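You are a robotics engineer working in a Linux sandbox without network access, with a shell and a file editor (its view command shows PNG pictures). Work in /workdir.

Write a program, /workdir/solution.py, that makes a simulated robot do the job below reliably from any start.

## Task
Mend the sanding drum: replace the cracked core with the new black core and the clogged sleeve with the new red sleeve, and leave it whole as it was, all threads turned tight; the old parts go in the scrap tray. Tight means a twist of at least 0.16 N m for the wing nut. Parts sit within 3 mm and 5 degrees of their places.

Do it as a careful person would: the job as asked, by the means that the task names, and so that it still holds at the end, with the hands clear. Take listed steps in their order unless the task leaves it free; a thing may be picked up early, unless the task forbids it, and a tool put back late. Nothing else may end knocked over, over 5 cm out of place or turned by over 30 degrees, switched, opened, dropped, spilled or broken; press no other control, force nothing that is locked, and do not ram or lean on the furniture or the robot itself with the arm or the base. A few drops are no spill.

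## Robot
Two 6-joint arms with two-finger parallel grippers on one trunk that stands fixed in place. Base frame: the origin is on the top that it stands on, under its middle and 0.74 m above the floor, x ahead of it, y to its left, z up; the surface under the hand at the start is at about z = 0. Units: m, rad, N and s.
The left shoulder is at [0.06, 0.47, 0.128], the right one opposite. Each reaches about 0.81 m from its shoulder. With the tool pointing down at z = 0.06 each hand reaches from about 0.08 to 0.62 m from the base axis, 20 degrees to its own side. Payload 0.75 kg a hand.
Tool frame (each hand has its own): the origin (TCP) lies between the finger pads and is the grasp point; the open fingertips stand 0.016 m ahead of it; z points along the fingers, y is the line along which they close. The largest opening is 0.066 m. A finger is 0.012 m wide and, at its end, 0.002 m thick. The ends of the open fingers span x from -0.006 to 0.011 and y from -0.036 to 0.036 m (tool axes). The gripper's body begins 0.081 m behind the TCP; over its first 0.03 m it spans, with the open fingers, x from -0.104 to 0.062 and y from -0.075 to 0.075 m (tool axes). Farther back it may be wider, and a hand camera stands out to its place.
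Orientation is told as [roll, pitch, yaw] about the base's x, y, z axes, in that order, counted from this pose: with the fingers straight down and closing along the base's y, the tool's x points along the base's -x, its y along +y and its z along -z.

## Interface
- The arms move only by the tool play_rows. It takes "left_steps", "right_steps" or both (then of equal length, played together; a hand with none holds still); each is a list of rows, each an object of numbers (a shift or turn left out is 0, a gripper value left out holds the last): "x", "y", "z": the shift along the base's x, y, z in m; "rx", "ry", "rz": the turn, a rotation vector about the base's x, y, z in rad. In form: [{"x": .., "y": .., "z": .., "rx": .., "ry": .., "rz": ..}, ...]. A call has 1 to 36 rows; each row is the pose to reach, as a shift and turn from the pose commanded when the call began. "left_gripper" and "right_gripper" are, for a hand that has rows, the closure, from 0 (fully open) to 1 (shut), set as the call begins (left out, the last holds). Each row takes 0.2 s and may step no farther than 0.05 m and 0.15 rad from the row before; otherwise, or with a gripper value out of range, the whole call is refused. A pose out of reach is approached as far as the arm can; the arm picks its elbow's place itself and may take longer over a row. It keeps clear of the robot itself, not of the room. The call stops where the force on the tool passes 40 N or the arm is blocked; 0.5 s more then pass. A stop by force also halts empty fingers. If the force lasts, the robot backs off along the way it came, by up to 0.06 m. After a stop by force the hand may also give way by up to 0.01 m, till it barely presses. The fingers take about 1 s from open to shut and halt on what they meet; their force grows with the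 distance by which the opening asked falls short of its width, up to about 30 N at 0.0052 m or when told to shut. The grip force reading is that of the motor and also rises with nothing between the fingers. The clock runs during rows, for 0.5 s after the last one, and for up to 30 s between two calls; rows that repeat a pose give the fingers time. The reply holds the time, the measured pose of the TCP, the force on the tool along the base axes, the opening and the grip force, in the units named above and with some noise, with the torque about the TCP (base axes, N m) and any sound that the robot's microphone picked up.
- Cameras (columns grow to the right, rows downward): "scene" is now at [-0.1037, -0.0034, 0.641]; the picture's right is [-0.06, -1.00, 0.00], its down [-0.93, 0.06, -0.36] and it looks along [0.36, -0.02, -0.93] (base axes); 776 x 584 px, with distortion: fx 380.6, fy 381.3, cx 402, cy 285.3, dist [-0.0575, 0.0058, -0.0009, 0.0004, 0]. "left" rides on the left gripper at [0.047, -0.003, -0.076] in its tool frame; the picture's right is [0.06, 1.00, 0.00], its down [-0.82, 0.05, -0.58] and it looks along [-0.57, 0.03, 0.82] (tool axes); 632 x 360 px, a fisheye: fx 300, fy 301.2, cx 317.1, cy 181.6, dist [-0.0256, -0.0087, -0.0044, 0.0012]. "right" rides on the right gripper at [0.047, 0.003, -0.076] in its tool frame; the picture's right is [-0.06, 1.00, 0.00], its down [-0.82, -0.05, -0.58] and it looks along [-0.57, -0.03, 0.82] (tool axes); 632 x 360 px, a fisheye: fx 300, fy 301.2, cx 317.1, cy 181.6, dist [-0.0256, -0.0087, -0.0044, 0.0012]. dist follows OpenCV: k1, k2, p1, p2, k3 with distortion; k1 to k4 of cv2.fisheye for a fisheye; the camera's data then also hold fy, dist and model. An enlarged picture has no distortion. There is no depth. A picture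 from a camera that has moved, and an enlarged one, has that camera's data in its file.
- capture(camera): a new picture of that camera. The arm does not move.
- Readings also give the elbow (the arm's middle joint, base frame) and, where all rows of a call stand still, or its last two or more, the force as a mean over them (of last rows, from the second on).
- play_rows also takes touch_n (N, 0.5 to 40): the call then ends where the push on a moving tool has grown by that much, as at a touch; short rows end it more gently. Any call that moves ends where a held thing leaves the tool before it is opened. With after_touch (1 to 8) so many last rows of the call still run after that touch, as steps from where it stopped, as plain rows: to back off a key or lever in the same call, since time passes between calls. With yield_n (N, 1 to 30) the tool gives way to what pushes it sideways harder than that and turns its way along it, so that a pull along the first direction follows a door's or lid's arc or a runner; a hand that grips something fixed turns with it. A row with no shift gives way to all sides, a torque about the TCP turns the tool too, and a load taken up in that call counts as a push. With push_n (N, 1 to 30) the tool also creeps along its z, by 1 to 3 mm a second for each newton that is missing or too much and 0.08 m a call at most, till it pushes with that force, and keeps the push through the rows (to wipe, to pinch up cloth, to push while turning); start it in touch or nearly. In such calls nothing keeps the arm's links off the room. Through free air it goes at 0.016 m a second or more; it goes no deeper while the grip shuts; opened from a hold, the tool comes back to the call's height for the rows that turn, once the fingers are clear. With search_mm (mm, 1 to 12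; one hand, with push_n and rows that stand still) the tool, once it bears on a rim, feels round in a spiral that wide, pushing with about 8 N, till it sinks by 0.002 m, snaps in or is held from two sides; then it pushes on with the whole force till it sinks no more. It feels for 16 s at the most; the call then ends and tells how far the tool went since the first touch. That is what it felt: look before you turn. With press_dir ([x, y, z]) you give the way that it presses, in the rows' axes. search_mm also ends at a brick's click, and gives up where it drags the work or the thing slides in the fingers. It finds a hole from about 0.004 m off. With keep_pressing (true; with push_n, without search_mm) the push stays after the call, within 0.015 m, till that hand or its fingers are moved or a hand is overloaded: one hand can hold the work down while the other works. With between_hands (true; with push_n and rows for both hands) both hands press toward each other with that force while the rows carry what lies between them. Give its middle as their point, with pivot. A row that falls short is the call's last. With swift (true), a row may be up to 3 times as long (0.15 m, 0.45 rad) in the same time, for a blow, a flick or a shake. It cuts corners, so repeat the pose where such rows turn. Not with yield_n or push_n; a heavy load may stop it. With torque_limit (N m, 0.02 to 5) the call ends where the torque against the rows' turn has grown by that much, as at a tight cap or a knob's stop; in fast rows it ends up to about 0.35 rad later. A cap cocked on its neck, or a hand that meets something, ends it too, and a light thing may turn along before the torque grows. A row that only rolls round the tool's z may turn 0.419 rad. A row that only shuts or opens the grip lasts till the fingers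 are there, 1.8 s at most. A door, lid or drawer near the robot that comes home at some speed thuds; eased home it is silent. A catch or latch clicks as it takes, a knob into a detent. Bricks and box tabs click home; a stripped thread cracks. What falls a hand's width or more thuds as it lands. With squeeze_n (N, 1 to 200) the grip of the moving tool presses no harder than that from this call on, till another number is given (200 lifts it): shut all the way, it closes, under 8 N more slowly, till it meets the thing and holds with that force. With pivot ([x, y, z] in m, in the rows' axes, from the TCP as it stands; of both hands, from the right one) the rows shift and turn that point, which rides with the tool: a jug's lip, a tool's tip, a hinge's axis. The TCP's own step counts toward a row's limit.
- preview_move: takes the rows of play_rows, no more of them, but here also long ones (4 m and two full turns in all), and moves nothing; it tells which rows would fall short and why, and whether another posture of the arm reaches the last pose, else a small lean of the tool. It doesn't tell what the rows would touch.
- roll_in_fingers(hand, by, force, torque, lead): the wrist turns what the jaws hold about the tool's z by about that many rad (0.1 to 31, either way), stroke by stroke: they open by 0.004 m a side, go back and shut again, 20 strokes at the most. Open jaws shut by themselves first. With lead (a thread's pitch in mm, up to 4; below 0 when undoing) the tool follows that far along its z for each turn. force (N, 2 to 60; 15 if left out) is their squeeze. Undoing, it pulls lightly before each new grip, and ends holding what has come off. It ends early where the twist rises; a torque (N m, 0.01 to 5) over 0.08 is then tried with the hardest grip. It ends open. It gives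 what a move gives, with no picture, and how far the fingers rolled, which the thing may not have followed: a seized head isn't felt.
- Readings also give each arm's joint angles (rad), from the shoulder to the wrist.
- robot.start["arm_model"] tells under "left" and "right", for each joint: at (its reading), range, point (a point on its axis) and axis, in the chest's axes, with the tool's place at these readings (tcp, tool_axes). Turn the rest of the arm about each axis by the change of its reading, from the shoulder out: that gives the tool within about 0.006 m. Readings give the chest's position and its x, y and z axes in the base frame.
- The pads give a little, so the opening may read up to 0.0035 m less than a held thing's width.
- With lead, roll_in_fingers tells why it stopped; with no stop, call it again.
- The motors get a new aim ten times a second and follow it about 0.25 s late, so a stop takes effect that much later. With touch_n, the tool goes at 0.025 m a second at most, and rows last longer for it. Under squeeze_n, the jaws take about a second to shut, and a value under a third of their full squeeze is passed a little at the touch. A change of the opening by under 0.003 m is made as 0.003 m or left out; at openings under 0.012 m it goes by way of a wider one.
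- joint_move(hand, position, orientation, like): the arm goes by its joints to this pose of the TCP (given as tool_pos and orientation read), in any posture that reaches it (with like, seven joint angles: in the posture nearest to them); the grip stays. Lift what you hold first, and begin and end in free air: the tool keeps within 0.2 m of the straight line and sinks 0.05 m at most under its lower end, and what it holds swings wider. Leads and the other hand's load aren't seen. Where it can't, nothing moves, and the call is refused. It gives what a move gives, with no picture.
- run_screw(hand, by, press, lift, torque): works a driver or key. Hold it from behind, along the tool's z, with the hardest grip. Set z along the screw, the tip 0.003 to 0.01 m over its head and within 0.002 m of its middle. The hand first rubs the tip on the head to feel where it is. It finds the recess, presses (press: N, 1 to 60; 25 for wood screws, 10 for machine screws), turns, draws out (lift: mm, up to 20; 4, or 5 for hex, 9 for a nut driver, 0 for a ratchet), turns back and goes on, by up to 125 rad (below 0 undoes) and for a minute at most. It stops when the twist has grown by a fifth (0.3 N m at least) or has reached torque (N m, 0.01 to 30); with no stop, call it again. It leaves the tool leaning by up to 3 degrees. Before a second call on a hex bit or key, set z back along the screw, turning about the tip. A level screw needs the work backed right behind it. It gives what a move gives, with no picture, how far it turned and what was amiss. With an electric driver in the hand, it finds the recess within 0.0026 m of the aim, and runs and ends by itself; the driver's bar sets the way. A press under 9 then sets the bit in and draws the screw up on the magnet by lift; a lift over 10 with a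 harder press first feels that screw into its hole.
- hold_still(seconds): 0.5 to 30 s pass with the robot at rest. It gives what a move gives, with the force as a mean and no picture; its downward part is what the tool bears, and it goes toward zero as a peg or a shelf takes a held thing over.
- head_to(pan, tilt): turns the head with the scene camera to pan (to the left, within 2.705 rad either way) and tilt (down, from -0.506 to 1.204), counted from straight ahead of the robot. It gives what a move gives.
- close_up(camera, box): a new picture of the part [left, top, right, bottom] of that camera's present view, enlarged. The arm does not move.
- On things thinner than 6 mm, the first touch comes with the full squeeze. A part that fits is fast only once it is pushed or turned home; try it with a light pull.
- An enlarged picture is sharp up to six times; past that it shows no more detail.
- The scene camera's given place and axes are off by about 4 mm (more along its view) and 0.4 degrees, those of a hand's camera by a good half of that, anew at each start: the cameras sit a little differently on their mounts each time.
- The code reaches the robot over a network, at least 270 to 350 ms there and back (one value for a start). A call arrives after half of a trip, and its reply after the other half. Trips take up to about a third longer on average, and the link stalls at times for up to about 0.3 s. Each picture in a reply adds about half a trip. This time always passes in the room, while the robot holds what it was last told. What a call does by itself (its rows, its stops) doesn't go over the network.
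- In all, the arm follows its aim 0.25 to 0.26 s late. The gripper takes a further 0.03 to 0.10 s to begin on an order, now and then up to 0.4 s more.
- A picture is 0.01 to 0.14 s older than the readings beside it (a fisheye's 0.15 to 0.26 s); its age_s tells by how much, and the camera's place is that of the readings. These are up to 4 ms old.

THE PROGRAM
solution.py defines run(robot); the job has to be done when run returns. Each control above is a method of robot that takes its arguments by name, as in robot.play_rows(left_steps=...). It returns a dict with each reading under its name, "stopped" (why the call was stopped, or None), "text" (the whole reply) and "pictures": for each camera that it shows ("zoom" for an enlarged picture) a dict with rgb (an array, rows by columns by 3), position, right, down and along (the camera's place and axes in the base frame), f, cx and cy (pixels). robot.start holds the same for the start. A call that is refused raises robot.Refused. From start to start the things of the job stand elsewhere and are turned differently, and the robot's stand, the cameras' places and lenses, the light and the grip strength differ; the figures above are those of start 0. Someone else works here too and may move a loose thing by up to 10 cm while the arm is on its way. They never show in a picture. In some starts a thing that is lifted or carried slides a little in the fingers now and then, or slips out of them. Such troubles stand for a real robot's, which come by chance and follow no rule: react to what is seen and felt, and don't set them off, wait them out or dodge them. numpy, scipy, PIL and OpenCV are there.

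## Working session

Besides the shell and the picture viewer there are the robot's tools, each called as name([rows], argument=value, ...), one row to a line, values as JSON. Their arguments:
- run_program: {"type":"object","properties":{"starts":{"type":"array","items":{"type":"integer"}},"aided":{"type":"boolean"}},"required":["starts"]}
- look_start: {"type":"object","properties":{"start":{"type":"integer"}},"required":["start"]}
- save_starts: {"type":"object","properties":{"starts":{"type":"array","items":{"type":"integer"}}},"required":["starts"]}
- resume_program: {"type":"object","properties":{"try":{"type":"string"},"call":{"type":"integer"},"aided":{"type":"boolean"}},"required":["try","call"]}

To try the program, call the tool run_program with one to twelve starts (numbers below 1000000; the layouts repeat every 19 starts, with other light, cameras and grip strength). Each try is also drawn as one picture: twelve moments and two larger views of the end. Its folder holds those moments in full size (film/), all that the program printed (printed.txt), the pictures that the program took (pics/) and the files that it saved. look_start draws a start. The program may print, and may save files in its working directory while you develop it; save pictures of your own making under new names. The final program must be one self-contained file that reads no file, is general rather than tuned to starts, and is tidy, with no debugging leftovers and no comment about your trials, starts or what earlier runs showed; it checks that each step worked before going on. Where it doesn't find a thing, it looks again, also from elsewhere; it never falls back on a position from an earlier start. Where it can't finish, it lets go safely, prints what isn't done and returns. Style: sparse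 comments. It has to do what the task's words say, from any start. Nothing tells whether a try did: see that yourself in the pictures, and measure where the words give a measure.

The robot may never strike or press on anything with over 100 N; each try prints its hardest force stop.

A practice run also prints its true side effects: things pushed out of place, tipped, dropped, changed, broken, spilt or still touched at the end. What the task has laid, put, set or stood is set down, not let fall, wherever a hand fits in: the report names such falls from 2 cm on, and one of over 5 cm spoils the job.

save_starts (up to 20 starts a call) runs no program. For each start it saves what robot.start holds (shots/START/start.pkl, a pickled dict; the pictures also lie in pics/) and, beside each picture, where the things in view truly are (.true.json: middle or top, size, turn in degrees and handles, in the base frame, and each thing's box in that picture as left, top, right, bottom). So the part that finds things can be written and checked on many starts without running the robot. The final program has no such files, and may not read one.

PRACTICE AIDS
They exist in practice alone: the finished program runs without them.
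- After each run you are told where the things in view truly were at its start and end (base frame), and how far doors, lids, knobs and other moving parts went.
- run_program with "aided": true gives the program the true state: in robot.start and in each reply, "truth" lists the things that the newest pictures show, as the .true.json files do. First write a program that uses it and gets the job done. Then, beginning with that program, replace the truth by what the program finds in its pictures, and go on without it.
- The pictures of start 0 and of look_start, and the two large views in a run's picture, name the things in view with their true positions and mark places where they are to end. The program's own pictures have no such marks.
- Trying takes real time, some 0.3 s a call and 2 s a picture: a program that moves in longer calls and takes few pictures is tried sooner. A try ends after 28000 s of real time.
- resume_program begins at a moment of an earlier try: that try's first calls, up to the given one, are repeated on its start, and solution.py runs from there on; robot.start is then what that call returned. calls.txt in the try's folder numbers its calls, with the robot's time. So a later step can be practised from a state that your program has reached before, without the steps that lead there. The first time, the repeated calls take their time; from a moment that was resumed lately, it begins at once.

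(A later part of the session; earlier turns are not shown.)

```bash
cd /workdir/dev; cat p3.py p4.py
```

```text
class Chain:
    """Kinematics of one arm."""

    def __init__(self, start, side):
        model = start['arm_model'][side]
        chest = pose(start['chest position'], np.array(start['chest axes']).T)
        self.used = [i for i, a in enumerate(model['axis']) if norm(a) > .5]
        self.zero = np.array(model['at'])[self.used]
        self.limits = np.array(model['range'])[self.used]
        self.points = apply(chest, model['point'])[self.used]
        self.axes = unit(np.array(model['axis'])[self.used] @ chest[:3, :3].T)
        self.tip = chest @ pose(model['tcp'], Rotation.from_matrix(np.array(model['tool_axes']).T).as_matrix())

    def forward(self, q):
        T, axes, points = np.eye(4), [], []
        for E, a, p in zip(turn(self.axes * (q - self.zero)[:, None]), self.axes, self.points):
            axes.append(T[:3, :3] @ a)
            points.append(apply(T, p))
            T = T @ pose(p - E @ p, E)
        T = T @ self.tip
        return T, np.vstack([np.cross(axes, T[:3, 3] - points).T, np.array(axes).T])

    def solve(self, T, q):
        q = np.array(q, float)
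        for _ in range(30):
            now, J = self.forward(q)
            e = gap(now, T)
            if abs(e).max() < 1e-5:
                break
            d = np.linalg.solve(J.T @ J + 1e-5 * np.eye(6), J.T @ e)
            q += d * min(1, .4 / abs(d).max())
        return q


class Arm:
    """One arm, steered in true coordinates through its sag, friction and joint offsets."""

    def __init__(self, robot, side):
        self.robot, self.side, self.reply = robot, side, robot.start
        self.chain = Chain(robot.start, side)
        self.command, self.adrift = self.read(), True
        self.offsets = np.zeros(6)
        self.bias = np.zeros((2, 6))

    def reading(self, name):
        return np.array(self.reply[f'{self.side}_{name}'])

    def read(self):
        return pose(self.reading('tool_pos'), Rotation.from_euler('xyz', self.reading('orientation')).as_matrix() @ DOWN)

    def joints(self):
        return self.chain.solve(self.read(), self.reading('joint angles')[self.chain.used])

    def where(self):
        return self.chain.forward(self.joints() + self.offsets)[0]

    def trail(self, q, sense):
        """How far each joint's command has to lead it when it turns in this sense."""
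        lever = self.chain.forward(q)[1][2]
        forth = np.array([.0025, -.002, -.0015, .003, .003 + .07 * lever[4], .003]) + self.bias[0]
        back = np.array([-.0025, .07 * lever[1], -.013, -.003, -.003 + .07 * lever[4], -.003]) + self.bias[1]
        return (forth + back) / 2 + sense * (forth - back) / 2

    def rows(self, poses):
        keys = 'x', 'y', 'z', 'rx', 'ry', 'rz'
        return {f'{self.side}_steps': [dict(zip(keys, map(float, gap(self.command, T)))) for T in poses]}

    def play(self, poses, grip=None, **options):
        """Sends the poses as rows; returns why the robot stopped, if it did."""
        if grip is not None:
            options[f'{self.side}_gripper'] = float(grip)
        for i in range(0, len(poses), 36):
            part = poses[i:i + 36]
            self.reply = self.robot.play_rows(**self.rows(part), **options)
            stop = self.reply['stopped']
            if stop:
                self.command, self.adrift = self.command_after(stop, [self.command] + part), True
                return stop
            self.command = part[-1]
        return None

    def command_after(self, stop, poses):
        row = re.search(r'row (\d+)', stop)
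        if not row or 'line' not in stop:
            return self.read()
        last, way = poses[min(int(row[1]), len(poses) - 1)], unit(gap(poses[1], poses[-1])[:3])
        return pose(way * (way @ gap(last, self.read())[:3])) @ last

    def move(self, *goals, step=.03, learn=True, **options):
        here, q = self.where(), self.joints() + self.offsets
        poses, sense, rest = [self.command], np.zeros(6), q
        for goal in goals:
            for T in between(here, goal, step, .12):
                q = self.chain.solve(T, q)
                sense, rest = np.where(abs(q - rest) > .001, [np.sign(q - rest), q], [sense, rest])
                aim = self.chain.forward(q - self.offsets + self.trail(q, sense))[0]
                poses += between(poses[-1], aim, .049, .148)
            here = goal
        stop = self.play(poses[1:] + poses[-1:], **options)
        if learn and not stop:
            miss = np.clip(q - self.offsets - self.joints(), -.015, .015) * (sense != 0)
            self.bias += miss * (.375 + .125 * np.outer([1, -1], sense))
        return stop

    def settle(self, goal, within=.001, tries=5):
        for _ in range(tries):
            self.move(goal)
            miss = gap(self.where(), goal)
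            if norm(miss[:2]) < within and abs(miss[2]) < 1.5 * within:
                break

    def keep_at(self, point):
        miss = point - self.where()[:3, 3]
        if norm(miss) > .002:
            self.play([pose(.8 * miss.clip(-.006, .006)) @ self.command])

    def anchor(self):
        """A short move by the joints fixes the commanded pose anew."""
        T = lifted(self.read(), .012)
        angles = Rotation.from_matrix(T[:3, :3] @ DOWN).as_euler('xyz')
        with suppress(self.robot.Refused):
            self.reply = self.robot.joint_move(hand=self.side, position=T[:3, 3].tolist(), orientation=angles.tolist(),
                                               like=self.reading('joint angles').tolist())
            self.command, self.adrift = T, False
            self.bias *= 0

    def grip(self, closure, **options):
        self.play([self.command], grip=closure, **options)
        return float(self.reading('grip_width'))

    def roll(self, angle, pace=.41, **options):
        """Turns the hand about its own axis, anticlockwise from above for a positive angle."""
        way = np.r_[0, 0, 0, -angle * self.command[:3, 2]]
        n = int(np.ceil(abs(angle) / pace))
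        return self.play([moved(self.command, way * i / n) for i in range(n + 1)], **options)


NARROW, WIDE = [187, 0, 447, 260], [67, 0, 567, 360]
EYE, SIGHT = np.array([.047, 0, -.076]), np.array([-.34, 0, .94])
PAD, FINGERTIP = np.array([.003, 0, .009]), np.array([.003, 0, .0168])
TRAVEL = .205
TILTS = (0, .2, .35, .5, .62, .75, -.2, -.35, -.5, -.62)
LOOKOUTS = np.array([[.09, 0, 0], [.03, .14, 0], [.03, -.14, 0], [-.1, .1, 0], [-.1, -.1, 0], [.1, .3, 0], [.1, -.3, 0]])
SCRAP = 'clogged sleeve', 'cracked core'
NUT_FREE, PITCH = .145, .0015
FORK, SWING = .52, 1.92
# Opening on the part, height of the grip over its foot, reach of the fingertips past that, squeeze.
GRIPS = {'wing nut': (.0467, .0185, .0143, 20), 'washer': (.0504, .006, .0033, 15),
         'clogged sleeve': (.0508, .024, .008, 8), 'red sleeve': (.0498, .023, .008, 10),
         'cracked core': (.045, .024, .008, 15), 'black core': (.0435, .023, .008, 15)}
# Boxes round the open hand in its own axes: lowest and highest corner.
HULL = np.array([[[-4 - .15 * d, -35 - .42 * d, 16 - d], [10 + .2 * d, 35 + .42 * d, 26 - d]] for d in range(10, 101, 10)]
                + [[[28, -25, -90], [65, 25, -62]], [[-104, -75, -300], [62, 75, -81]]]) / 1000
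HEELS = np.array([[.065, 0, -.062], [-.104, 0, -.081]])
# The robot's own parts on the bench: the leaning post of its head, and the foot of an arm.
POST = np.vstack([rings((42, z)) - [z / 6000, 0, 0] for z in range(50, 400, 25)])[::4]
FOOT = rings((110, 20), (75, 80), (60, 160))[::2]


def viewing(point, yaw, tilt, distance):
    return tool(point, yaw, tilt) @ pose(-EYE - distance * SIGHT)


def backed(grip, distance):
    """The pose from which the camera sees what this grip is to take."""
    return grip @ pose(PAD - EYE - distance * SIGHT)


def gripping(name, T, yaw, tilt):
    _, height, depth, _ = GRIPS[name]
    point = apply(T, [0, 0, height])
    room = (point[2] - foot(name, T)[2] - .005 * abs(np.sin(tilt))) / np.cos(tilt)
    return tool(point, yaw, tilt) @ pose([0, 0, min(depth, room)] - FINGERTIP)


def putting(name, held, spot, yaw, tilt):
    T = tool([0, 0, 0], yaw, tilt)
    return pose(spot - foot(name, T @ held)) @ T


def tidied(name, T):
    """The same pose of a part, level if it nearly is, and with a round part's y axis level."""
    if slant(T) < .1:
        return upright(*T[:3, 3], heading(T))
    if name == 'wing nut':
        return T
    return upright(*T[:3, 3], np.arctan2(T[1, 2], T[0, 2])) @ pose([0, 0, 0], turn([0, slant(T), 0]))


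def aloft(T):
    return lifted(T, max(0, TRAVEL - T[2, 3]))


def aside(T, tilt):
    """The pose from which the camera sees the spindle past a held part."""
    return upright(*(.01 if tilt > 0 else .028) * np.array([np.cos(heading(T)), np.sin(heading(T))])) @ T


def cloud(shape, T):
    points = np.vstack([np.linspace(p, np.roll(p, 1, 0), 20).reshape(-1, 3) for p, _, _ in shape])
    return np.unique((apply(T, points) / .005).round(), axis=0) * .005


def clearance(T, points):
    out = abs(apply(inv(T), points)[:, None] - HULL.mean(1)) - np.diff(HULL, axis=1)[:, 0] / 2
    return min((norm(out.clip(0), axis=2) + out.max(2).clip(max=0)).min(), apply(T, HEELS)[:, 2].min() - .003)


class Hand(Arm):
    """An arm with its camera, and what it holds."""

    def __init__(self, robot, side):
        super().__init__(robot, side)
        self.mount, self.views = np.eye(4), []
        self.stand = self.load = self.held = self.span = None
        self.resting = False

    def azimuth(self, point):
        return np.arctan2(*(point - self.chain.points[0])[1::-1])

    def twist(self, T):
        return wrap(heading(T) - self.azimuth(T[:3, 3]))

    def posture(self, T):
        swing = wrap(self.azimuth(T[:3, 3]) - self.azimuth(self.chain.tip[:3, 3]))
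        return self.chain.solve(T, [self.chain.zero[0] + self.chain.axes[0, 2] * swing, 0, 1.4, 0, 1.5, 0])

    def reaches(self, T):
        q, (low, high) = self.posture(T), self.chain.limits.T
        inside = (q > low + .15).all() and (q < high - .15).all()
        return inside and q[2] > .62 and norm(gap(self.chain.forward(q)[0], T)) < .001

    def admits(self, T):
        """Whether the robot's guard against meeting itself lets the hand get there."""
        goal = self.chain.forward(self.posture(lifted(T, -.01)) - self.offsets)[0]
        poses = [aloft(self.where()), *self.route(goal)]
        short = re.search(r'short: row ([\d, ]+)', self.robot.preview_move(**self.rows(poses))['text'])
        return not short or str(len(poses)) not in short[1]

    def go(self, *goals, **options):
        self.resting = False
        stop = self.move(*goals, **options)
        if self.load and abs(self.reading('grip_width') - self.span) > .005:
            name, self.load = self.load, None
            raise Mishap(f'the {name} has left the fingers')
        if stop:
            raise Mishap(f'the {self.side} arm was stopped')

    def lower(self, goal):
        """Goes down in short stages; returns whether the way was free."""
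        for T in between(self.where(), goal, .014, 1):
            self.go(T, step=.005, learn=False)
            lag = gap(T, self.where())[2]
            if lag > .006:
                self.play([lifted(self.command, -.004)])
                if gap(T, self.where())[2] > lag - .002:
                    return False
        return True

    def enclose(self, goal):
        self.travel(lifted(goal, .05))
        self.go(lifted(goal, .04))
        if not self.lower(goal):
            raise Mishap('the fingers came down on something')
        self.settle(goal)

    def swing(self, spot, twist, pace=.41, **options):
        """Rolls the hand over this spot to this twist; returns whether it met resistance."""
        for _ in range(5):
            stop = self.roll(twist - self.twist(self.where()), pace, **options)
            if not stop or 'left the tool' not in stop:
                break
            self.move(pose(spot, self.where()[:3, :3]), learn=False)
        return bool(stop)

    def rise(self):
        if self.where()[2, 3] < TRAVEL - .01:
            self.go(aloft(self.where()), step=.015)
        if not self.load and self.reading('grip_width') < .064:
            self.grip(0)
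        if self.adrift:
            self.anchor()

    def route(self, goal):
        ends = aloft(self.where()), aloft(goal)
        middle = (ends[0][:3, 3] + ends[1][:3, 3]) / 2
        twist, tilt = np.mean([(self.twist(T), lean(T)) for T in ends], 0)
        return tool(middle, self.azimuth(middle) + twist, tilt), ends[1], goal

    def travel(self, goal):
        way = gap(self.where(), goal)
        if norm(way[:2]) < .04 and norm(way[3:]) < .5 and abs(self.twist(goal) - self.twist(self.where())) < .5:
            return self.go(goal, step=.015)
        self.rise()
        self.go(*self.route(goal))

    def rest(self):
        if not self.resting:
            self.travel(tool([.3, self.chain.points[0, 1], .32], 0))
            self.resting = True

    def shot(self, box=NARROW):
        picture = self.robot.close_up(camera=self.side, box=box)['pictures']['zoom']
        return Shot(picture, self.where() @ self.mount @ inv(self.read()))

    def look(self, box=NARROW):
        shot = self.shot(box)
        shot.cover(fingers(self.reading('grip_width')), self.where())
        return shot

    def sight_fingers(self):
        """Finds where the camera truly sits on the hand."""
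        T, share = self.shot().match(fingers(self.reading('grip_width')), self.where(), [.003] * 3 + [.004] * 3, 40)
        if share > .6:
            self.mount = inv(T) @ self.where() @ self.mount
        return share > .6

    def learn(self, stand, anchor):
        """Fits the joints' offsets to all views of the stand."""
        self.views.append((self.joints(), inv(self.where()) @ stand @ pose([0, 0, .1])))

        def errors(x):
            misses = [gap(upright(*x[6:8], .1, x[8]), self.chain.forward(q + x[:6])[0] @ seen) for q, seen in self.views]
            return np.r_[np.ravel(misses / np.repeat([.001, .005], 3)), x[:6] / [.02, .02, .02, .04, .04, .06],
                         (x[6:8] - anchor[:2, 3]) / .006]

        start = np.r_[self.offsets, stand[:2, 3], heading(stand)]
        self.offsets = least_squares(errors, start, x_scale=.01, loss='soft_l1', f_scale=2).x[:6]
        self.keep_stand(self.where() @ self.views[-1][1] @ pose([0, 0, -.1]))

    def keep_stand(self, T):
        self.stand = upright(*(apply(T, [0, 0, .14]) - [0, 0, .14]), heading(T))

    def release(self):
        self.load = None
        self.grip(max(0, .85 - self.reading('grip_width') / .066), squeeze_n=200)
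```

```bash
cd /workdir/dev; sed -n 1,420p p5.py
```

```text
class Bench:
    """What is where, and how the hands can get at it."""

    def __init__(self, hands):
        self.hands = hands
        self.stack = ['cracked core', 'clogged sleeve', 'washer', 'wing nut']
        self.nut = upright(0, 0, SEATS['wing nut'])
        self.places = {}
        self.clutter = np.zeros((0, 3))
        self.failed_grips = []
        self.laid = set()

    def shape(self, name):
        return stand_shape(self.stack) if name == 'stand' else SHAPES[name]

    def seated(self, name):
        return self.nut if name == 'wing nut' else pose([0, 0, SEATS[name]])

    def over(self, name, spot, margin=0.):
        size = np.array(PATCHES[name][0])
        return (abs(apply(inv(self.places[name]), spot)[:2]) < size / 2 - margin).all()

    def grounded(self, name, T, shot):
        """The pose moved along the line of sight on to whatever lies under it."""
        spot, ray = foot(name, T), T[:3, 3] - shot.T[:3, 3]
        floor = .008 if self.over('stand', spot, .006) else .004 if self.over('tray', spot) else 0
        return tidied(name, pose(ray * (floor - spot[2]) / ray[2]) @ T)

    def move_tray(self, T):
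        before = self.places.get('tray', T)
        after = upright(*T[:2, 3], 0, heading(before) + wrap(heading(T) - heading(before), np.pi))
        for name, place in self.places.items():
            if name in GRIPS and self.over('tray', foot(name, place)):
                self.places[name] = after @ inv(before) @ place
        self.places['tray'] = after

    def cover_tall(self, shot, name, spot):
        """Masks the tall things that stand between the camera and this spot."""
        eye = shot.T[:3, 3]
        for other, T in self.places.items():
            pieces = [apply(T, piece[0]) for piece in self.shape(other) if other != name]
            shot.covers += [shot.hull(p) for p in pieces if p[:, 2].max() > .04 and norm(p.mean(0) - eye) < norm(spot - eye)]

    def note_clutter(self, shot):
        tints, seen = shot.chart(0.)
        strange = (seen & ~is_bench(*tints) & (tints[0] > -.9)).astype(np.uint8)
        strange = cv2.morphologyEx(strange, cv2.MORPH_OPEN, np.ones((5, 5)))
        strange = cv2.morphologyEx(strange, cv2.MORPH_CLOSE, np.ones((9, 9)))
        heights = np.minimum(1.6 * CELL * strange.cumsum(0) + .02, .3)
        rim = (strange > cv2.erode(strange, np.ones((3, 3)))) | (strange > 0) & (np.indices(strange.shape) % 6 == 0).all(0)
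        feet = [FOOT + [*hand.chain.points[0, :2], 0] for hand in self.hands]
        self.clutter = np.vstack([np.c_[GRID[rim], heights[rim]], POST, *feet])

    def obstacles(self, near, *skip):
        points = np.vstack([self.clutter] + [cloud(self.shape(n), T) for n, T in self.places.items() if n not in skip])
        return np.vstack([points[norm(points[:, :2] - near[:2], axis=1) < .35], [0, 0, -1]])

    def nearest_first(self, spot):
        return sorted(self.hands, key=lambda hand: norm(spot - hand.chain.points[0]))

    def clear_view(self, but=None):
        for hand in self.hands:
            if hand is not but:
                hand.rest()

    def hopeless(self, grip):
        return sum(norm(gap(grip, T) / np.repeat([.02, .18], 3)) < 1 for T in self.failed_grips) > 1

    def best_yaw(self, hand, spot, tilt, poses, skip, yaws):
        """The roomiest heading in which the hand reaches all poses; the first of them is the grip."""
        azimuth, points = hand.azimuth(spot), self.obstacles(spot, *skip)
        twists = np.arange(-2.25, 2.3, .25) if yaws is None else wrap(np.array(yaws) - azimuth)
        options = []
        for twist in twists[abs(twists) < 2.75]:
            room = min(clearance(T, points) for T in poses(azimuth + twist))
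            if room > .003:
                options.append(((.002 + .01 * abs(tilt)) * abs(twist) - min(room, .02), azimuth + twist))
        for _, yaw in sorted(options):
            if all(map(hand.reaches, poses(yaw))) and not self.hopeless(poses(yaw)[0]):
                self.clear_view(but=hand)
                if hand.admits(poses(yaw)[0]):
                    return yaw
        return None

    def stand_view(self, hand, yaw, tilt, distance=.22):
        stand = self.places['stand'] if hand.stand is None else hand.stand
        return viewing(stand[:3, 3] + [0, 0, .07], yaw, tilt, distance)

    def yaw_at_stand(self, hand, name, tilt, mounting, yaws=None):
        def poses(yaw):
            grip = gripping(name, lifted(self.places['stand'], SEATS[name]), yaw, tilt)
            return [grip, aside(aloft(grip), tilt) if mounting else aloft(grip), self.stand_view(hand, yaw, tilt)]
        return self.best_yaw(hand, self.places['stand'][:3, 3], tilt, poses, ['stand', name], yaws)

    def yaw_on_bench(self, hand, name, tilt, grip, yaws=None):
        def poses(yaw):
            T = grip(yaw, tilt)
            return [T, aloft(T), backed(T, .18)]
        return self.best_yaw(hand, grip(0, 0)[:3, 3], tilt, poses, [name], yaws)

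    def parking_spots(self, hand, name, lying):
        stand = self.places['stand'][:3, 3]
        home = self.places['tray'][:3, 3] if name in SCRAP else stand
        spots = np.dstack([GRID, 0 * GRID[..., 0]])[::8, ::8].reshape(-1, 3)
        spots = spots[(norm(spots - stand, axis=1) < .28) & (spots[:, 0] > .08)]
        room = cKDTree(self.obstacles(stand, name)[:, :2]).query(spots[:, :2])[0]
        merit = np.minimum(room, .12 if lying else .085) - .1 * norm(spots - stand, axis=1)
        for user in {hand, self.nearest_first(home)[0]}:
            merit -= .4 * norm((spots - user.chain.points[0])[:, :2], axis=1).clip(.45)
        return [spots[i] for i in np.argsort(-merit) if room[i] > .045 and not self.over('tray', spots[i])][:16]

    def tray_spots(self, hand, name):
        spots = apply(self.places['tray'], [[x, y, .004] for x in (-.036, .036) for y in (0, -.02, .02)])
        order = np.tile([0, 1, 1], 2) - norm(spots - hand.chain.points[0], axis=1)
        others = [foot(n, T) for n, T in self.places.items() if n in GRIPS and n != name]
        return [spot for spot in spots[np.argsort(order)] if all(norm(spot - p) > .06 for p in others)]

    def plan_drop(self, hand, name, held, target, tilt):
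        """The spot and the heading for putting a held part down, if this hand can."""
        if target == 'stand':
            yaw = self.yaw_at_stand(hand, name, tilt, True)
            return None if yaw is None else (self.places['stand'][:3, 3], yaw)
        lying = slant(tool([0, 0, 0], 0, tilt) @ held) > .8
        for spot in self.tray_spots(hand, name) if target == 'tray' else self.parking_spots(hand, name, lying):
            sideways = hand.azimuth(spot) + np.array([-2, -1.6, -1.2, 1.2, 1.6, 2]) if lying and target == 'bench' else None
            yaw = self.yaw_on_bench(hand, name, tilt, partial(putting, name, held, spot), sideways)
            if yaw is not None:
                return spot, yaw
        return None

    @staticmethod
    def ways(name, T, target):
        """Headings and tilts for taking a part and for putting it down, those that stand it up first."""
        both = [heading(T), heading(T) + np.pi]
        if slant(T) < .1:
            return [(both if name == 'wing nut' else None, tilt, tilt) for tilt in TILTS]
        options = []
        for yaw, tilt in product(both, TILTS if target != 'stand' else ()):
            tip = np.arctan2(T[:2, 2] @ [np.cos(yaw), np.sin(yaw)], T[2, 2])
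            for rest in (0, np.sign(tip) * RESTS[name][1][0], tip) if target == 'bench' else (tip,):
                end = np.clip(tilt + tip - rest, -.75, .88)
                miss = abs(tilt + tip - rest - end)
                if miss < .42:
                    options.append((abs(rest) + miss + .2 * abs(tilt) + .1 * abs(end), [yaw], tilt, end))
        return [option[1:] for option in sorted(options)]

    def plan(self, name, target):
        """Hand, heading and tilt for taking a part, and the tilt for putting it down."""
        T = self.places['stand'] @ self.seated(name) if name in self.stack else self.places[name]
        for (yaws, tilt, end), hand in product(self.ways(name, T, target), self.nearest_first(T[:3, 3])):
            yaw = (self.yaw_at_stand(hand, name, tilt, False, yaws) if name in self.stack
                   else self.yaw_on_bench(hand, name, tilt, partial(gripping, name, T), yaws))
            if yaw is not None and self.plan_drop(hand, name, inv(gripping(name, T, yaw, tilt)) @ T, target, end):
                return hand, yaw, tilt, end
        return None


class Job(Bench):
    def __init__(self, robot):
        super().__init__([Hand(robot, 'left'), Hand(robot, 'right')])
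        self.robot = robot
        self.scene_error = np.eye(4)
        self.first_sight = None

    def scene(self, box=None):
        if box is None:
            return Shot(self.robot.capture(camera='scene')['pictures']['scene'], self.scene_error)
        return Shot(self.robot.close_up(camera='scene', box=box)['pictures']['zoom'], self.scene_error)

    def overviews(self, near):
        """Wide pictures of the bench from the head and then from the hands, each with its box and its camera."""
        self.clear_view()
        for pan, tilt in (0., 1.1), (.6 if near[1] > 0 else -.6, 1.2):
            self.robot.head_to(pan=pan, tilt=tilt)
            shot = self.scene()
            yield shot, [0, 0, *shot.image.shape[1::-1]], self.scene
        middle = self.places.get('stand', pose([.2, 0, 0]))[:3, 3]
        for spot in middle + LOOKOUTS:
            hand = self.nearest_first(spot)[0]
            views = [viewing(spot, hand.azimuth(spot), tilt, .33) for tilt in (0, .35, .62)]
            view = next((T for T in views if hand.reaches(T) and clearance(T, self.obstacles(spot)) > .02), None)
            if view is not None:
                self.clear_view(but=hand)
                hand.travel(view)
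                yield hand.look(WIDE), WIDE, hand.look

    def survey(self):
        for shot, _, _ in self.overviews(np.zeros(3)):
            first = self.first_sight = self.first_sight or shot
            for name in [name for name in PATCHES if name not in self.places]:
                T = shot.find(name, self.shape(name))
                if T is not None:
                    self.places[name] = T
                    shot.cover(self.shape(name), T)
                    first.cover(self.shape(name), T)
            self.note_clutter(first)
            if len(self.places) == len(PATCHES):
                return
        raise Trouble('not found: ' + ', '.join(name for name in PATCHES if name not in self.places))

    def find_tray(self):
        for shot, _, _ in self.overviews(self.places['tray'][:3, 3]):
            T = shot.find('tray', SHAPES['tray'])
            if T is not None:
                return self.move_tray(T)
        raise Trouble('the tray was not found')

    def traces(self, name, shot):
        """Spots where this picture may show the part."""
        height = body(name, np.eye(4))[:, 2].mean()
        self.cover_tall(shot, name, np.array([0, 0, -1]))
        (tints, seen), (before, bare) = shot.chart(height), self.first_sight.chart(height)
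        changed = norm(tints - before, axis=0) > .2
        mask = PATCHES[name][2](*tints) & (changed | ~bare) if name in PATCHES else changed & (norm(tints, axis=0) > .2)
        for other in set(self.places) & set(GRIPS):
            seen &= norm(GRID - foot(other, self.places[other])[:2], axis=2) > .03
        spots = [T[:2, 3] for T in patches((.03 + height,) * 2, mask, mask, seen)]
        return [np.r_[GRID[mask & seen & (norm(GRID - spot, axis=2) < .045)].mean(0), 0] for spot in spots]

    def search(self, name):
        """Finds a part that has gone astray, on the spindle or on the bench."""
        near = min(self.hands, key=lambda hand: hand.resting).where()[:3, 3]
        if norm((near - self.places['stand'][:3, 3])[:2]) < .08 and self.on_spindle(name):
            return
        for shot, box, camera in self.overviews(near):
            for spot in sorted(self.traces(name, shot), key=lambda spot: norm(spot - near)):
                close = camera(shot.box_round(spot, box))
                self.cover_tall(close, name, spot)
                T, share = close.recognise(name, spot)
                if share > .72:
                    self.places[name] = self.grounded(name, T, close)
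                    return
        raise Trouble(f'the {name} was not found')

    def see_stand(self, hand, yaw, tilt, distance=.22, doubtful=None):
        """Looks at the stand to correct the hand, and to tell whether a doubtful part is on it."""
        self.clear_view(but=hand)
        hand.travel(self.stand_view(hand, yaw, tilt, distance))
        shot, first = hand.look(), hand.stand is None
        guess, spread, reach = (self.places['stand'], (.02, .06), 150) if first else (hand.stand, (.005, .02), 50)
        stack = [name for name in self.stack if name != doubtful]
        stand, share = shot.match(stand_shape(stack), guess, np.repeat(spread, 3), reach)
        if doubtful:
            T, other = shot.match(stand_shape(stack + [doubtful]), guess, np.repeat(spread, 3), reach)
            if doubtful == 'wing nut' or other > np.clip(share + .08, .66, .85):
                stack.append(doubtful)
                stand, share = (T, other) if other > share else (stand, share)
        if share < .45:
            raise Mishap('the stand was not recognised')
        if 'wing nut' in stack:
            guesses = [stand @ upright(0, 0, z, a) for z in (SEATS['wing nut'], NUT_FREE) for a in np.arange(0, np.pi, .13)]
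            nut, share = shot.likeliest(SHAPES['wing nut'], guesses, [.0005, .0005, .003, .01, .01, .1], 0, 4)
            if share > .55:
                self.nut = upright(0, 0, (inv(stand) @ nut)[2, 3], heading(nut) - heading(stand))
            elif doubtful:
                stack.pop()
            else:
                raise Mishap('the wing nut was not recognised')
        self.stack = stack
        hand.learn(stand, self.places['stand'])

    def overhead(self):
        """The hand, heading and tilt for working straight over the spindle."""
        spot = self.places['stand'][:3, 3]
        for tilt, hand in product((0, .1, .2), self.nearest_first(spot)):
            if hand.reaches(tool(spot + [0, 0, TRAVEL], hand.azimuth(spot), tilt)):
                return hand, hand.azimuth(spot), tilt
        raise Trouble('the spindle is out of reach')

    def on_spindle(self, name):
        self.see_stand(*self.overhead(), doubtful=name)
        return name in self.stack

    def calibrate(self):
        spot = self.places['stand'][:3, 3]
        for hand in self.hands:
            if not hand.sight_fingers():
                self.clear_view(but=hand)
                hand.travel(tool([.25, .6 * hand.chain.points[0, 1], .3], 0))
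                if not hand.sight_fingers():
                    raise Mishap('the fingertips were not recognised')
            for twist, distance in (0, .27), (-1.2, .22), (1.2, .22), (0, .22):
                views = [(hand.azimuth(spot) + twist * (.4 if tilt else 1), tilt, distance) for tilt in TILTS]
                view = next((v for v in views if hand.reaches(aloft(self.stand_view(hand, *v)))), None)
                if view:
                    with suppress(Mishap):
                        self.see_stand(hand, *view)
            if len(hand.views) < 2:
                raise Mishap('the stand was not recognised')
        error = upright(*np.mean([hand.stand[:2, 3] for hand in self.hands], 0) - spot[:2])
        self.scene_error, self.first_sight.T = error @ self.scene_error, error @ self.first_sight.T
        self.places = {name: error @ T for name, T in self.places.items()}
        self.clutter = apply(error, self.clutter)

    def half_turns_up(self):
        return 2 * (self.nut[2, 3] - SEATS['wing nut']) / PITCH

    def strokes(self, sense, paces, **options):
        """Pushes the wings round by half turns, the fingers between them; returns whether they resisted."""
        hand, azimuth, tilt = self.overhead()
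        twist = wrap(heading(hand.stand @ self.nut) + np.pi / 2 - azimuth + sense * .35, np.pi) - sense * .35
        goal = tool(hand.stand[:3, 3] + [0, 0, .151], azimuth, tilt) @ upright(0, 0, -PAD[2], -twist)
        hand.enclose(goal)
        for i, pace in enumerate(paces):
            if i:
                hand.swing(goal[:3, 3], -sense * SWING, grip=0)
                hand.keep_at(goal[:3, 3])
            if hand.swing(goal[:3, 3], sense * SWING, pace, grip=FORK, **options):
                return True
        return False

    def loosen(self):
        hand = self.overhead()[0]
        for _ in range(4):
            if not self.on_spindle('wing nut') or self.nut[2, 3] > NUT_FREE - .002:
                return
            self.strokes(1, [.41] * int(16 - self.half_turns_up()))
            hand.grip(0)
            hand.rise()
        raise Trouble('the wing nut does not come loose')

    def tighten(self):
        hand = self.overhead()[0]
        if not self.on_spindle('wing nut'):
            self.attempt(self.carry, 'wing nut', 'stand')
            raise Mishap('the wing nut had come off')
        quick = int(np.clip(self.half_turns_up() - 2, 0, 11))
        if not self.strokes(-1, [.3] * quick + [.04] * 7, torque_limit=.15):
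            self.free_hands()
            if self.on_spindle('wing nut') and self.nut[2, 3] > NUT_FREE - .002:
                self.attempt(self.carry, 'wing nut', 'bench')
            raise Mishap('the wing nut did not come to bear')
        for _ in range(30):
            hand.roll(-.02)
            if hand.reading('torque')[2] > .35:
                break
        else:
            raise Mishap('the wing nut is not tight')
        hand.roll(.3)
        hand.grip(0)
        hand.rise()
        if not self.on_spindle('wing nut') or self.half_turns_up() > 3:
            raise Mishap('the wing nut is not down')

    def see_part(self, hand, name, view):
        """Looks at a loose part; returns how far it is from where it was taken to be."""
        self.clear_view(but=hand)
        hand.travel(view)
        before, shot = self.places.pop(name), hand.look()
        self.cover_tall(shot, name, foot(name, before))
        tip = .01 if slant(before) < .1 else .08
        T, share = shot.match(SHAPES[name], before, [.015, .015, .002, tip, tip, .15], 100)
        if share < .72:
            other, better = shot.recognise(name, foot(name, before))
            if better > max(share + .1, .72):
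                T, share = self.grounded(name, other, shot), better
        if share < .55:
            raise Mishap(f'the {name} is not where it was')
        self.places[name] = tidied(name, T)
        return cKDTree(body(name, before)).query(body(name, T))[0].max()

    def aim(self, hand, name, yaw, tilt):
        """Looks at a part until it is sure where it is; returns its pose and the grip for it."""
        def grip(T):
            keyed = name == 'wing nut' or slant(T) > .1
            return gripping(name, T, yaw + keyed * wrap(heading(T) - yaw, np.pi), tilt)

        if name in self.stack:
            self.see_stand(hand, yaw, tilt)
            return hand.stand @ self.seated(name), grip(hand.stand @ self.seated(name))
        for distance in .18, .145, .145, .145:
            change = self.see_part(hand, name, backed(grip(self.places[name]), distance))
            if change > .015:
                break
            if distance < .15 and change < .004:
                return self.places[name], grip(self.places[name])
        raise Mishap(f'the {name} has moved')

    def pick(self, hand, name, yaw, tilt):
        T, grip = self.aim(hand, name, yaw, tilt)
        self.failed_grips.append(grip)
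        hand.enclose(grip)
        self.stack = [other for other in self.stack if other != name]
        self.places.pop(name, None)
        self.laid.discard(name)
        width, _, _, squeeze = GRIPS[name]
        hand.span = hand.grip(1, squeeze_n=squeeze)
        if abs(hand.span - width) > (.004 if slant(T) < .1 else .03):
            raise Mishap(f'the fingers missed the {name}')
        self.failed_grips.pop()
        hand.load, hand.held = name, inv(hand.where()) @ (upright(*T[:3, 3], heading(grip)) if slant(T) < .1 else T)
        hand.go(aloft(grip), step=.008)

    @staticmethod
    def see_held(hand, shot):
        """Finds how the part now sits in the fingers; returns whether it was recognised."""
        squash = [1.025, .97, 1] if hand.load == 'black core' else 1
        shape = [(points * squash, *rest) for points, *rest in SHAPES[hand.load]]
        T, share = shot.match(shape, hand.where() @ hand.held, [.004, .002, .006, .01, .15, .05], shot.pixels(.009, hand.where()[:3, 3]))
        if share > .55:
            hand.held = inv(hand.where()) @ T
        shot.cover(shape, hand.where() @ hand.held)
        return share > .55

    def tray_in_place(self, shot):
        before = self.places['tray']
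        T, share = shot.fit(SHAPES['tray'], before, [.015, .015, .002, .005, .005, .1], 60)
        if share < .4:
            self.find_tray()
        else:
            self.move_tray(T)
        return share >= .4 and norm(gap(before, T)[:2]) < .006

    def set_down(self, hand, target, tilt):
        name = hand.load
        for _ in range(5):
            drop = self.plan_drop(hand, name, hand.held, target, tilt)
            if drop is None:
                break
```

```bash
cd /workdir/dev; sed -n 420,546p p5.py; cat p6.py; echo ------; cat dv.py mk.sh e13.py e16.py tl.py sf.py ds.py; ls; ls ../ ; ls ../tries 2>/dev/null | tail -30
```

```text
                break
            spot, yaw = drop
            self.clear_view(but=hand)
            hand.travel(lifted(putting(name, hand.held, spot, yaw, tilt), .06))
            shot, tray = hand.look(WIDE), self.places['tray']
            self.see_held(hand, shot)
            if target == 'tray' and not self.tray_in_place(shot):
                continue
            goal = putting(name, hand.held, spot + gap(tray, self.places['tray'])[:3], yaw, tilt)
            hand.go(lifted(goal, .05))
            hand.lower(lifted(goal, -.002))
            if gap(goal, hand.where())[2] < .012:
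                T = goal @ hand.held
                self.places[name] = upright(*foot(name, T), heading(T)) if slant(T) < .5 else tidied(name, T)
                hand.release()
                self.laid.add(name)
                hand.go(lifted(goal, .05), step=.008)
                hand.grip(0)
                self.see_part(hand, name, backed(goal, .18))
                return
            self.clutter = np.vstack([self.clutter, foot(name, hand.where() @ hand.held)])
            hand.rise()
        raise Mishap(f'there is no room for the {name}')

    def thread_on(self, hand, tilt):
        name = hand.load
        yaw = self.yaw_at_stand(hand, name, tilt, True)
        if yaw is None:
            raise Mishap('the way to the spindle is not free')
        entry = SEATS['washer'] if name == 'red sleeve' else TIP
        seat = NUT_FREE if name == 'wing nut' else SEATS[name]

        def at(height):
            return upright(*hand.stand[:2, 3], hand.stand[2, 3] + height, yaw) @ inv(hand.held)

        def height():
            return (hand.where() @ hand.held)[2, 3] - hand.stand[2, 3]

        for _ in range(3):
            hand.travel(aside(at(TIP + .02), tilt))
            shot = hand.look()
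            if not self.see_held(hand, shot):
                raise Mishap(f'the {name} has shifted in the fingers')
            stand, share = shot.fit(stand_shape(self.stack), hand.stand, np.repeat([.002, .003], 3))
            if share > .45:
                hand.keep_stand(stand)
            hand.go(at(TIP + .014), at(entry + .014), step=.008)
            hand.settle(at(entry + .006), .0007)
            hand.go(at(max(entry - .011, seat - .004)), step=.003, learn=False)
            if height() < entry - .005:
                hand.lower(at(seat - .004))
                if height() < seat + .004:
                    hand.release()
                    hand.rise()
                    return self.see_stand(hand, yaw, tilt, doubtful=name)
            hand.go(at(TIP + .02), step=.008)
        raise Mishap(f'the {name} does not go on')

    def transfer(self, name, target):
        """Takes a part there in one go, if a hand can."""
        plan = self.plan(name, target)
        if plan:
            hand, yaw, tilt, end = plan
            self.pick(hand, name, yaw, tilt)
            if target == 'stand':
                self.thread_on(hand, end)
            else:
                self.set_down(hand, target, end)
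        return bool(plan)

    def arrived(self, name, target):
        if target == 'tray':
            return name in self.laid and name in self.places and self.over('tray', foot(name, self.places[name]), .015)
        return name in (self.stack if target == 'stand' else self.places)

    def carry(self, name, target):
        for _ in range(5):
            if name not in self.stack and name not in self.places:
                self.search(name)
            if self.arrived(name, target):
                return
            if not self.transfer(name, target) and not self.transfer(name, 'bench'):
                raise Trouble(f'no hand can get at the {name}')
        raise Mishap(f'the {name} is not in its place')

    def check_scrap(self):
        self.find_tray()
        for name in SCRAP:
            if name in self.places:
                spot, wide = foot(name, self.places[name]), self.scene()
                shot = self.scene(wide.box_round(spot, [0, 0, *wide.image.shape[1::-1]]))
                self.cover_tall(shot, name, spot)
                if shot.recognise(name, spot)[1] < .6:
                    del self.places[name]
            self.carry(name, 'tray')

    def free_hands(self):
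        for hand in self.hands:
            if hand.load:
                hand.rise()
                self.set_down(hand, 'bench', lean(hand.where()))
            elif hand.reading('grip_width') < .06:
                hand.release()
            hand.rise()

    def attempt(self, step, *details):
        for _ in range(8):
            try:
                self.free_hands()
                return step(*details)
            except (Mishap, self.robot.Refused) as mishap:
                print(f'Trying again: {mishap}.')
        raise Trouble('it failed again and again')

    def steps(self):
        moves = [(f'take off the {name}', self.carry, name, 'bench') for name in ('wing nut', 'washer')]
        moves += [(f'scrap the {name}', self.carry, name, 'tray') for name in SCRAP]
        moves += [(f'put on the {name}', self.carry, name, 'stand') for name in ('black core', 'red sleeve', 'washer', 'wing nut')]
        return [('find the things', self.survey), ('measure the stand', self.calibrate), ('undo the wing nut', self.loosen),
                *moves, ('tighten the wing nut', self.tighten), ('check the scrap tray', self.check_scrap),
                ('clear the hands', self.clear_view)]

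    def withdraw(self):
        for step in self.free_hands, self.free_hands, self.clear_view:
            with suppress(Mishap, Trouble, self.robot.Refused):
                step()


def run(robot):
    job = Job(robot)
    steps = job.steps()
    for i, (_, *step) in enumerate(steps):
        try:
            job.attempt(*step)
        except Trouble as trouble:
            job.withdraw()
            print(f'Stopped, as {trouble}. Not done: ' + '; '.join(title for title, *_ in steps[i:]) + '.')
            return
    print('The sanding drum is mended.')
------
import pickle, time, os, traceback, sys
np.set_printoptions(precision=4, suppress=True, linewidth=220)
ALIAS = {'washer': 'clamp washer', 'stand': 'guide wheel', 'tray': 'scrap tray'}
class Spy:
    def __init__(s, robot, n=0): s.r = robot; s.start = robot.start; s.Refused = robot.Refused; s.n = n; s.log = []; s.truth = robot.start.get('truth'); s.fits = []; s.out = open('trace.txt', 'w'); s.t = 0; s.pic = None; s.hook = None
    def say(s, *a): print(s.n, '%.0fs' % s.t, *a, file=s.out, flush=True)
    def __getattr__(s, name):
        def f(**kw):
            try: r = getattr(s.r, name)(**kw)
            except s.Refused as e: s.say('   REFUSED', name, str(e)[:200]); raise
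            s.n += 1; s.t = r.get('time', s.t)
            if 'truth' in r: s.truth = r['truth']
            if r.get('pictures'): s.pic = s.n
            if r.get('stopped'): s.say('   STOP', r['stopped'][:130])
            if name == 'preview_move' and 'short' in r['text']: s.say('   PREVIEW', r['text'][:120])
            if r.get('sound'): s.say('   SOUND', r['sound'])
            s.log.append((s.n, name, kw, {k: v for k, v in r.items() if k not in ('pictures', 'text')})); return r
        return f
    def thing(s, name):
        for o in s.truth or []:
            if o['name'] == ALIAS.get(name, name) and 'centre' in o: return o
    def tr(s, *names): return ' | '.join('%s %s y%s t%s' % (n, (np.array(o['centre']) * 1000).round().astype(int), o['yaw'], o['tilt']) for n in names for o in [s.thing(n)] if o)
def fmt(T): return '%s r%s' % ((T[:3, 3] * 1000).round(1), np.degrees(turn_vector(T[:3, :3])).round(1))
def mm(p): return (np.array(p) * 1000).round().astype(int)
def instrument(b, job):
    depth = [0]
    def spy(name):
        f = getattr(Shot, name)
        def g(shot, shape, guess, *a, **k):
            depth[0] += 1
            try: T, q = f(shot, shape, guess, *a, **k)
            finally: depth[0] -= 1
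            if not depth[0]:
                who = sys._getframe(1).f_code.co_name
                b.fits.append(dict(pic=b.pic, who=who + ':' + name, cam=shot.T, covers=list(shot.covers), shape=SHAPES[shape] if name == 'recognise' else shape, guess=guess, args=a, T=T, q=q, truth=b.truth))
                if who != 'find': b.say('   ', name, who, 'q%.2f' % q, fmt(T), *(['d', (gap(guess, T)[:3] * 1000).round(1)] if name in ('fit', 'match') else ['at', mm(guess)] if name == 'recognise' else []))
            return T, q
        setattr(Shot, name, g)
    for n in 'fit', 'match', 'likeliest', 'recognise': spy(n)
    def wrap_method(cls, name, after=None):
        f = getattr(cls, name)
        def g(self, *a, **k):
            if name in ('carry', 'loosen', 'tighten', 'search', 'survey', 'calibrate', 'check_scrap'):
                pickle.dump((b.n, [{k: dict(v.__dict__, cues=None, image=v.image.astype(np.uint8)) if isinstance(v, Shot) else v for k, v in o.__dict__.items() if k not in ('robot', 'reply', 'hands', 'chain')} for o in [self] + self.hands]), open('cp%d.pkl' % b.n, 'wb'))
                b.say('STEP', name, *a)
            try: r = f(self, *a, **k)
            except (Mishap, Trouble) as e:
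                if not hasattr(e, 'told'): b.say('MISHAP', name, repr(e), [f.name + ':%d' % f.lineno for f in traceback.extract_tb(e.__traceback__) if f.name != 'g']); e.told = 1
                raise
            if after: b.say(' ', name, after(self, a, r))
            return r
        setattr(cls, name, g)
    state = lambda h: '%s %s F%s w%.4f %s' % (h.side[0], fmt(h.where() @ h.held) if h.load else (h.where()[:3, 3] * 1000).round(1), h.reading('force'), h.reading('grip_width'), b.tr(h.load) if h.load else '')
    for n in ('carry', 'loosen', 'tighten'): wrap_method(Job, n, lambda j, a, r: b.tr(a[0] if a and isinstance(a[0], str) else 'wing nut'))
    for n in ('survey', 'check_scrap', 'calibrate', 'free_hands', 'thread_on', 'set_down'): wrap_method(Job, n)
    wrap_method(Job, 'search', lambda j, a, r: ('%s foot %s ' % (fmt(j.places[a[0]]), mm(foot(a[0], j.places[a[0]]))) if a[0] in j.places else 'on stack ') + b.tr(a[0]))
    wrap_method(Job, 'plan', lambda j, a, r: '%s -> ' % (a,) + ('%s yaw %.2f tilt %.2f end %.2f' % (r[0].side, *r[1:]) if r else 'NONE'))
    wrap_method(Job, 'pick', lambda j, a, r: state(a[0]))
    wrap_method(Job, 'see_stand', lambda j, a, r: '%s %s off %s nut z%.1f yaw %.0f n%d %s' % (a[0].side[0], fmt(a[0].stand), (a[0].offsets * 1000).round(), j.nut[2, 3] * 1000, np.degrees(wrap(heading(a[0].stand @ j.nut) - np.pi / 2, np.pi)), len(j.stack), b.tr('wing nut') if 'wing nut' in j.stack else ''))
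    wrap_method(Job, 'see_part', lambda j, a, r: b.tr(a[1]))
    held = Job.see_held
    def see_held(hand, shot):
        r = held(hand, shot); b.say('  see_held', state(hand)); return r
    Job.see_held = staticmethod(see_held)
    wrap_method(Hand, 'sight_fingers', lambda h, a, r: fmt(h.mount))
    wrap_method(Arm, 'settle', lambda h, a, r: 'miss %s ' % (gap(a[0], h.where())[:3] * 1000).round(1) + state(h))
    rel = Hand.release
    def release(h):
        if h.load: b.say('  release', state(h))
        rel(h)
    Hand.release = release
def mend(job, b, first=0):
    for title, *step in job.steps()[first:]:
        try: job.attempt(*step)
        except Trouble as e:
            b.say('TROUBLE', title, e); print('TROUBLE', b.n, title, e); job.withdraw(); return
    print('mended', b.n, '%.0fs' % b.t)
def dev(robot, todo=mend, resume=None):
    n = 0
    if resume: n, states = pickle.load(open('/workdir/runs/' + resume + '.pkl', 'rb'))
    b = Spy(robot, n); job = Job(b); instrument(b, job)
    if resume:
        for o, d in zip([job] + job.hands, states): o.__dict__.update(d)
        d = job.first_sight; job.first_sight = Shot.__new__(Shot); job.first_sight.__dict__.update(d, image=d['image'].astype(np.float32))
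    try: todo(job, b)
    except Exception as e: b.say('FAIL', repr(e), [f.name + ':%d' % f.lineno for f in traceback.extract_tb(e.__traceback__)][2:]); print('FAIL', b.n, repr(e))
    pickle.dump(b.log, open('log.pkl', 'wb')); pickle.dump(b.fits, open('fits.pkl', 'wb'))
cd /workdir/dev; cat p1.py p2.py p3.py p4.py p5.py dv.py $1 > ../solution.py; python3 -c "import ast;ast.parse(open('/workdir/solution.py').read())"
def run(robot):
    dev(robot)
def todo(job, b):
    rng = np.random.default_rng(int(abs(b.start['left_tool_pos'][0]) * 1e6 + abs(b.start['right_force'][0]) * 1e3))
    names = ['wing nut', 'washer', 'clogged sleeve', 'cracked core', 'black core', 'red sleeve', 'washer', 'wing nut']
    chosen = {i: (rng.integers(2), rng.uniform(.2, .95)) for i in rng.choice(8, NDROP, replace=False, p=np.array([2, 1, 1, 1, 1, 1, 1, 2]) / 10)}
    state = dict(step=-1, go=0); go = Hand.go
    def dropping(h, *goals, **k):
        if h.load and state['step'] in chosen and h.load == names[state['step']]:
            which, u = chosen[state['step']]
            if state['go'] == which:
                del chosen[state['step']]
                path = [T for a, z in zip((h.where(),) + goals, goals[:2]) for T in between(a, z, .01, .1)]
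                i = int(u * (len(path) - 1)); h.move(*path[i % 3:i + 1:3], learn=False)
                b.say('DROP', h.load, which, 'u%.2f' % u, fmt(h.where() @ h.held)); print('DROP', h.load, mm((h.where() @ h.held)[:3, 3]))
                h.move(path[min(i + 2, len(path) - 1)], grip=.1, squeeze_n=200, step=.01, learn=False); h.grip(0)
                name, h.load = h.load, None
                raise Mishap(f'the {name} has left the fingers')
            state['go'] += 1
        return go(h, *goals, **k)
    Hand.go = dropping
    for i, (title, *step) in enumerate(job.steps()):
        state.update(step=i - 3, go=0)
        try: job.attempt(*step)
        except Trouble as e:
            b.say('TROUBLE', title, e); print('TROUBLE', b.n, title, e); job.withdraw(); return
    print('mended', b.n, '%.0fs' % b.t)
NDROP = 2
def run(robot):
    dev(robot, todo)
"""tl.py run a b : list calls"""
from tv import *
run=sys.argv[1]; a,b=int(sys.argv[2]),int(sys.argv[3])
for n,name,kw,r in pickle.load(open(f'/workdir/runs/{run}/log.pkl','rb')):
    if not a<=n<=b: continue
    side='left' if ('left_steps' in kw or kw.get('hand')=='left' or kw.get('camera')=='left') else 'right'
    if name!='play_rows' and name!='joint_move': print(n,name,{k:v for k,v in kw.items() if k!='box'}); continue
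    rows=kw.get(side+'_steps',[]); last=np.array([rows[-1].get(k,0) for k in ('x','y','z','rx','ry','rz')]) if rows else np.zeros(6)
    print(n,'%.0f'%r['time'],name[:4],side[0],len(rows),(last[:3]*1000).round(1),last[3:].round(2),{k.split('_')[-1] if 'grip' in k else k:v for k,v in kw.items() if 'steps' not in k and k not in('position','orientation','like','hand')},'->',(np.array(r[side+'_tool_pos'])*1000).round(1),np.array(r[side+'_orientation']).round(2),'F',r[side+'_force'],'T',r[side+'_torque'][2],'w',r[side+'_grip_width'],r[side+'_finger_force'],(r.get('stopped') or '')[:60],r.get('sound') or '')
"""show fits: sf.py cols width run:pic[,pic] ..."""
from tv import *
def fits(run): return pickle.load(open(glob.glob(f'/workdir/runs/{run}')[0]+'/fits.pkl','rb'))
import functools
@functools.lru_cache(None)
def picmap(run):
    L=pickle.load(open(f'/workdir/runs/{run}/log.pkl','rb')); ids=[x[0] for x in L if x[1] in ('capture','close_up')]
    f=[p for p in sorted(glob.glob(f'/workdir/runs/{run}/pics/*.png'),key=lambda p:int(p.split('/')[-1].split('_')[0])) if '/000_' not in p]
    return dict(zip(ids[::-1],f[::-1]))
def picpath(run,pic): return picmap(run)[pic]
def reshot(run,f):
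    sh=Shot(load(picpath(run,f['pic']))); sh.T=f['cam']; sh.covers=list(f['covers']); return sh
def picture(run,pic,F=None):
    F=[f for f in (F or fits(run)) if f['pic']==pic]; im=None
    best={}
    for f in F:
        k=(f['who'],len(f['shape']),len(f['shape'][0][0]))
        if k not in best or f['q']>best[k]['q']: best[k]=f
    if not F: im=cv2.imread(picpath(run,pic))
    for f in best.values():
        sh=reshot(run,f)
        if im is not None: 
            base=im; a=draw(sh,[(f['shape'],f['T'])],thick=22); b=draw(sh,[]); m=(a!=b).any(2); base[m]=a[m]
        else: im=draw(sh,[(f['shape'],f['T'])],thick=22)
    cv2.putText(im,'%s %d '%(run,pic)+' '.join('%.2f'%f['q'] for f in best.values()),(5,22),0,.7,(255,0,0),2)
    return im
if __name__=='__main__':
    ims=[]
    for a in sys.argv[3:]:
        run,pics=a.split(':'); F=fits(run)
        for p in (sorted({f['pic'] for f in F}) if pics=='all' else map(int,pics.split(','))): ims.append(picture(run,p,F))
    mont(ims,int(sys.argv[1]),w=int(sys.argv[2]))
"""dataset of fits"""
from sf import *
ALIAS = {'washer': 'clamp washer', 'stand': 'guide wheel', 'tray': 'scrap tray'}
def tru(f,name):
    for o in f['truth'] or []:
        if o['name']==ALIAS.get(name,name) and 'centre' in o: return o
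def which(f):
    sh=f['shape']; h=max(p[0][:,2].max() for p in sh); r=norm(sh[-1][0][:,:2],axis=1).max()
    if abs(h-.0235)<1e-3: return 'wing nut'
    if abs(h-.012)<1e-4: return 'washer'
    if abs(h-.0495)<1e-4: return 'red sleeve' if any(p[1]==RED for p in sh) else 'clogged sleeve'
    if abs(h-.05)<1e-4: return 'black core' if sh[-1][1]==DARK else 'cracked core'
    if abs(h-.035)<1e-4: return 'tray'
    return 'stand'
def allfits(pats=('019','020','021')):
    for p in pats:
        for d in sorted(glob.glob(f'/workdir/runs/{p}_start*/fits.pkl')):
            run=d.split('/')[-2]
            for f in fits(run): yield run,f
a2.pkl
a2.py
a3.py
a4.py
a5.py
ctl0.py
ctl1.py
ds.py
dv.py
e1.py
e10.py
e11.py
e12.py
e13.py
e14.py
e15.py
e16.py
e2.py
e3.py
e4.py
e5.py
e6.py
e7.py
e8.py
e9.py
fit0.py
kin0.py
lib0.py
mk.sh
mont.py
old
p1.py
p2.py
p3.py
p4.py
p5.py
p6.py
plot.py
sf.py
sub.py
t1.py
t10.py
t11.py
t12.py
t13.py
t14.py
t15.py
t16.py
t17.py
t18.py
t2.py
t3.py
t4.py
t5.py
t6.py
t7.py
t8.py
t9.py
tl.py
truth.py
tv.py
vis0.py
dev
pics
runs
shots
solution.py
start0
```

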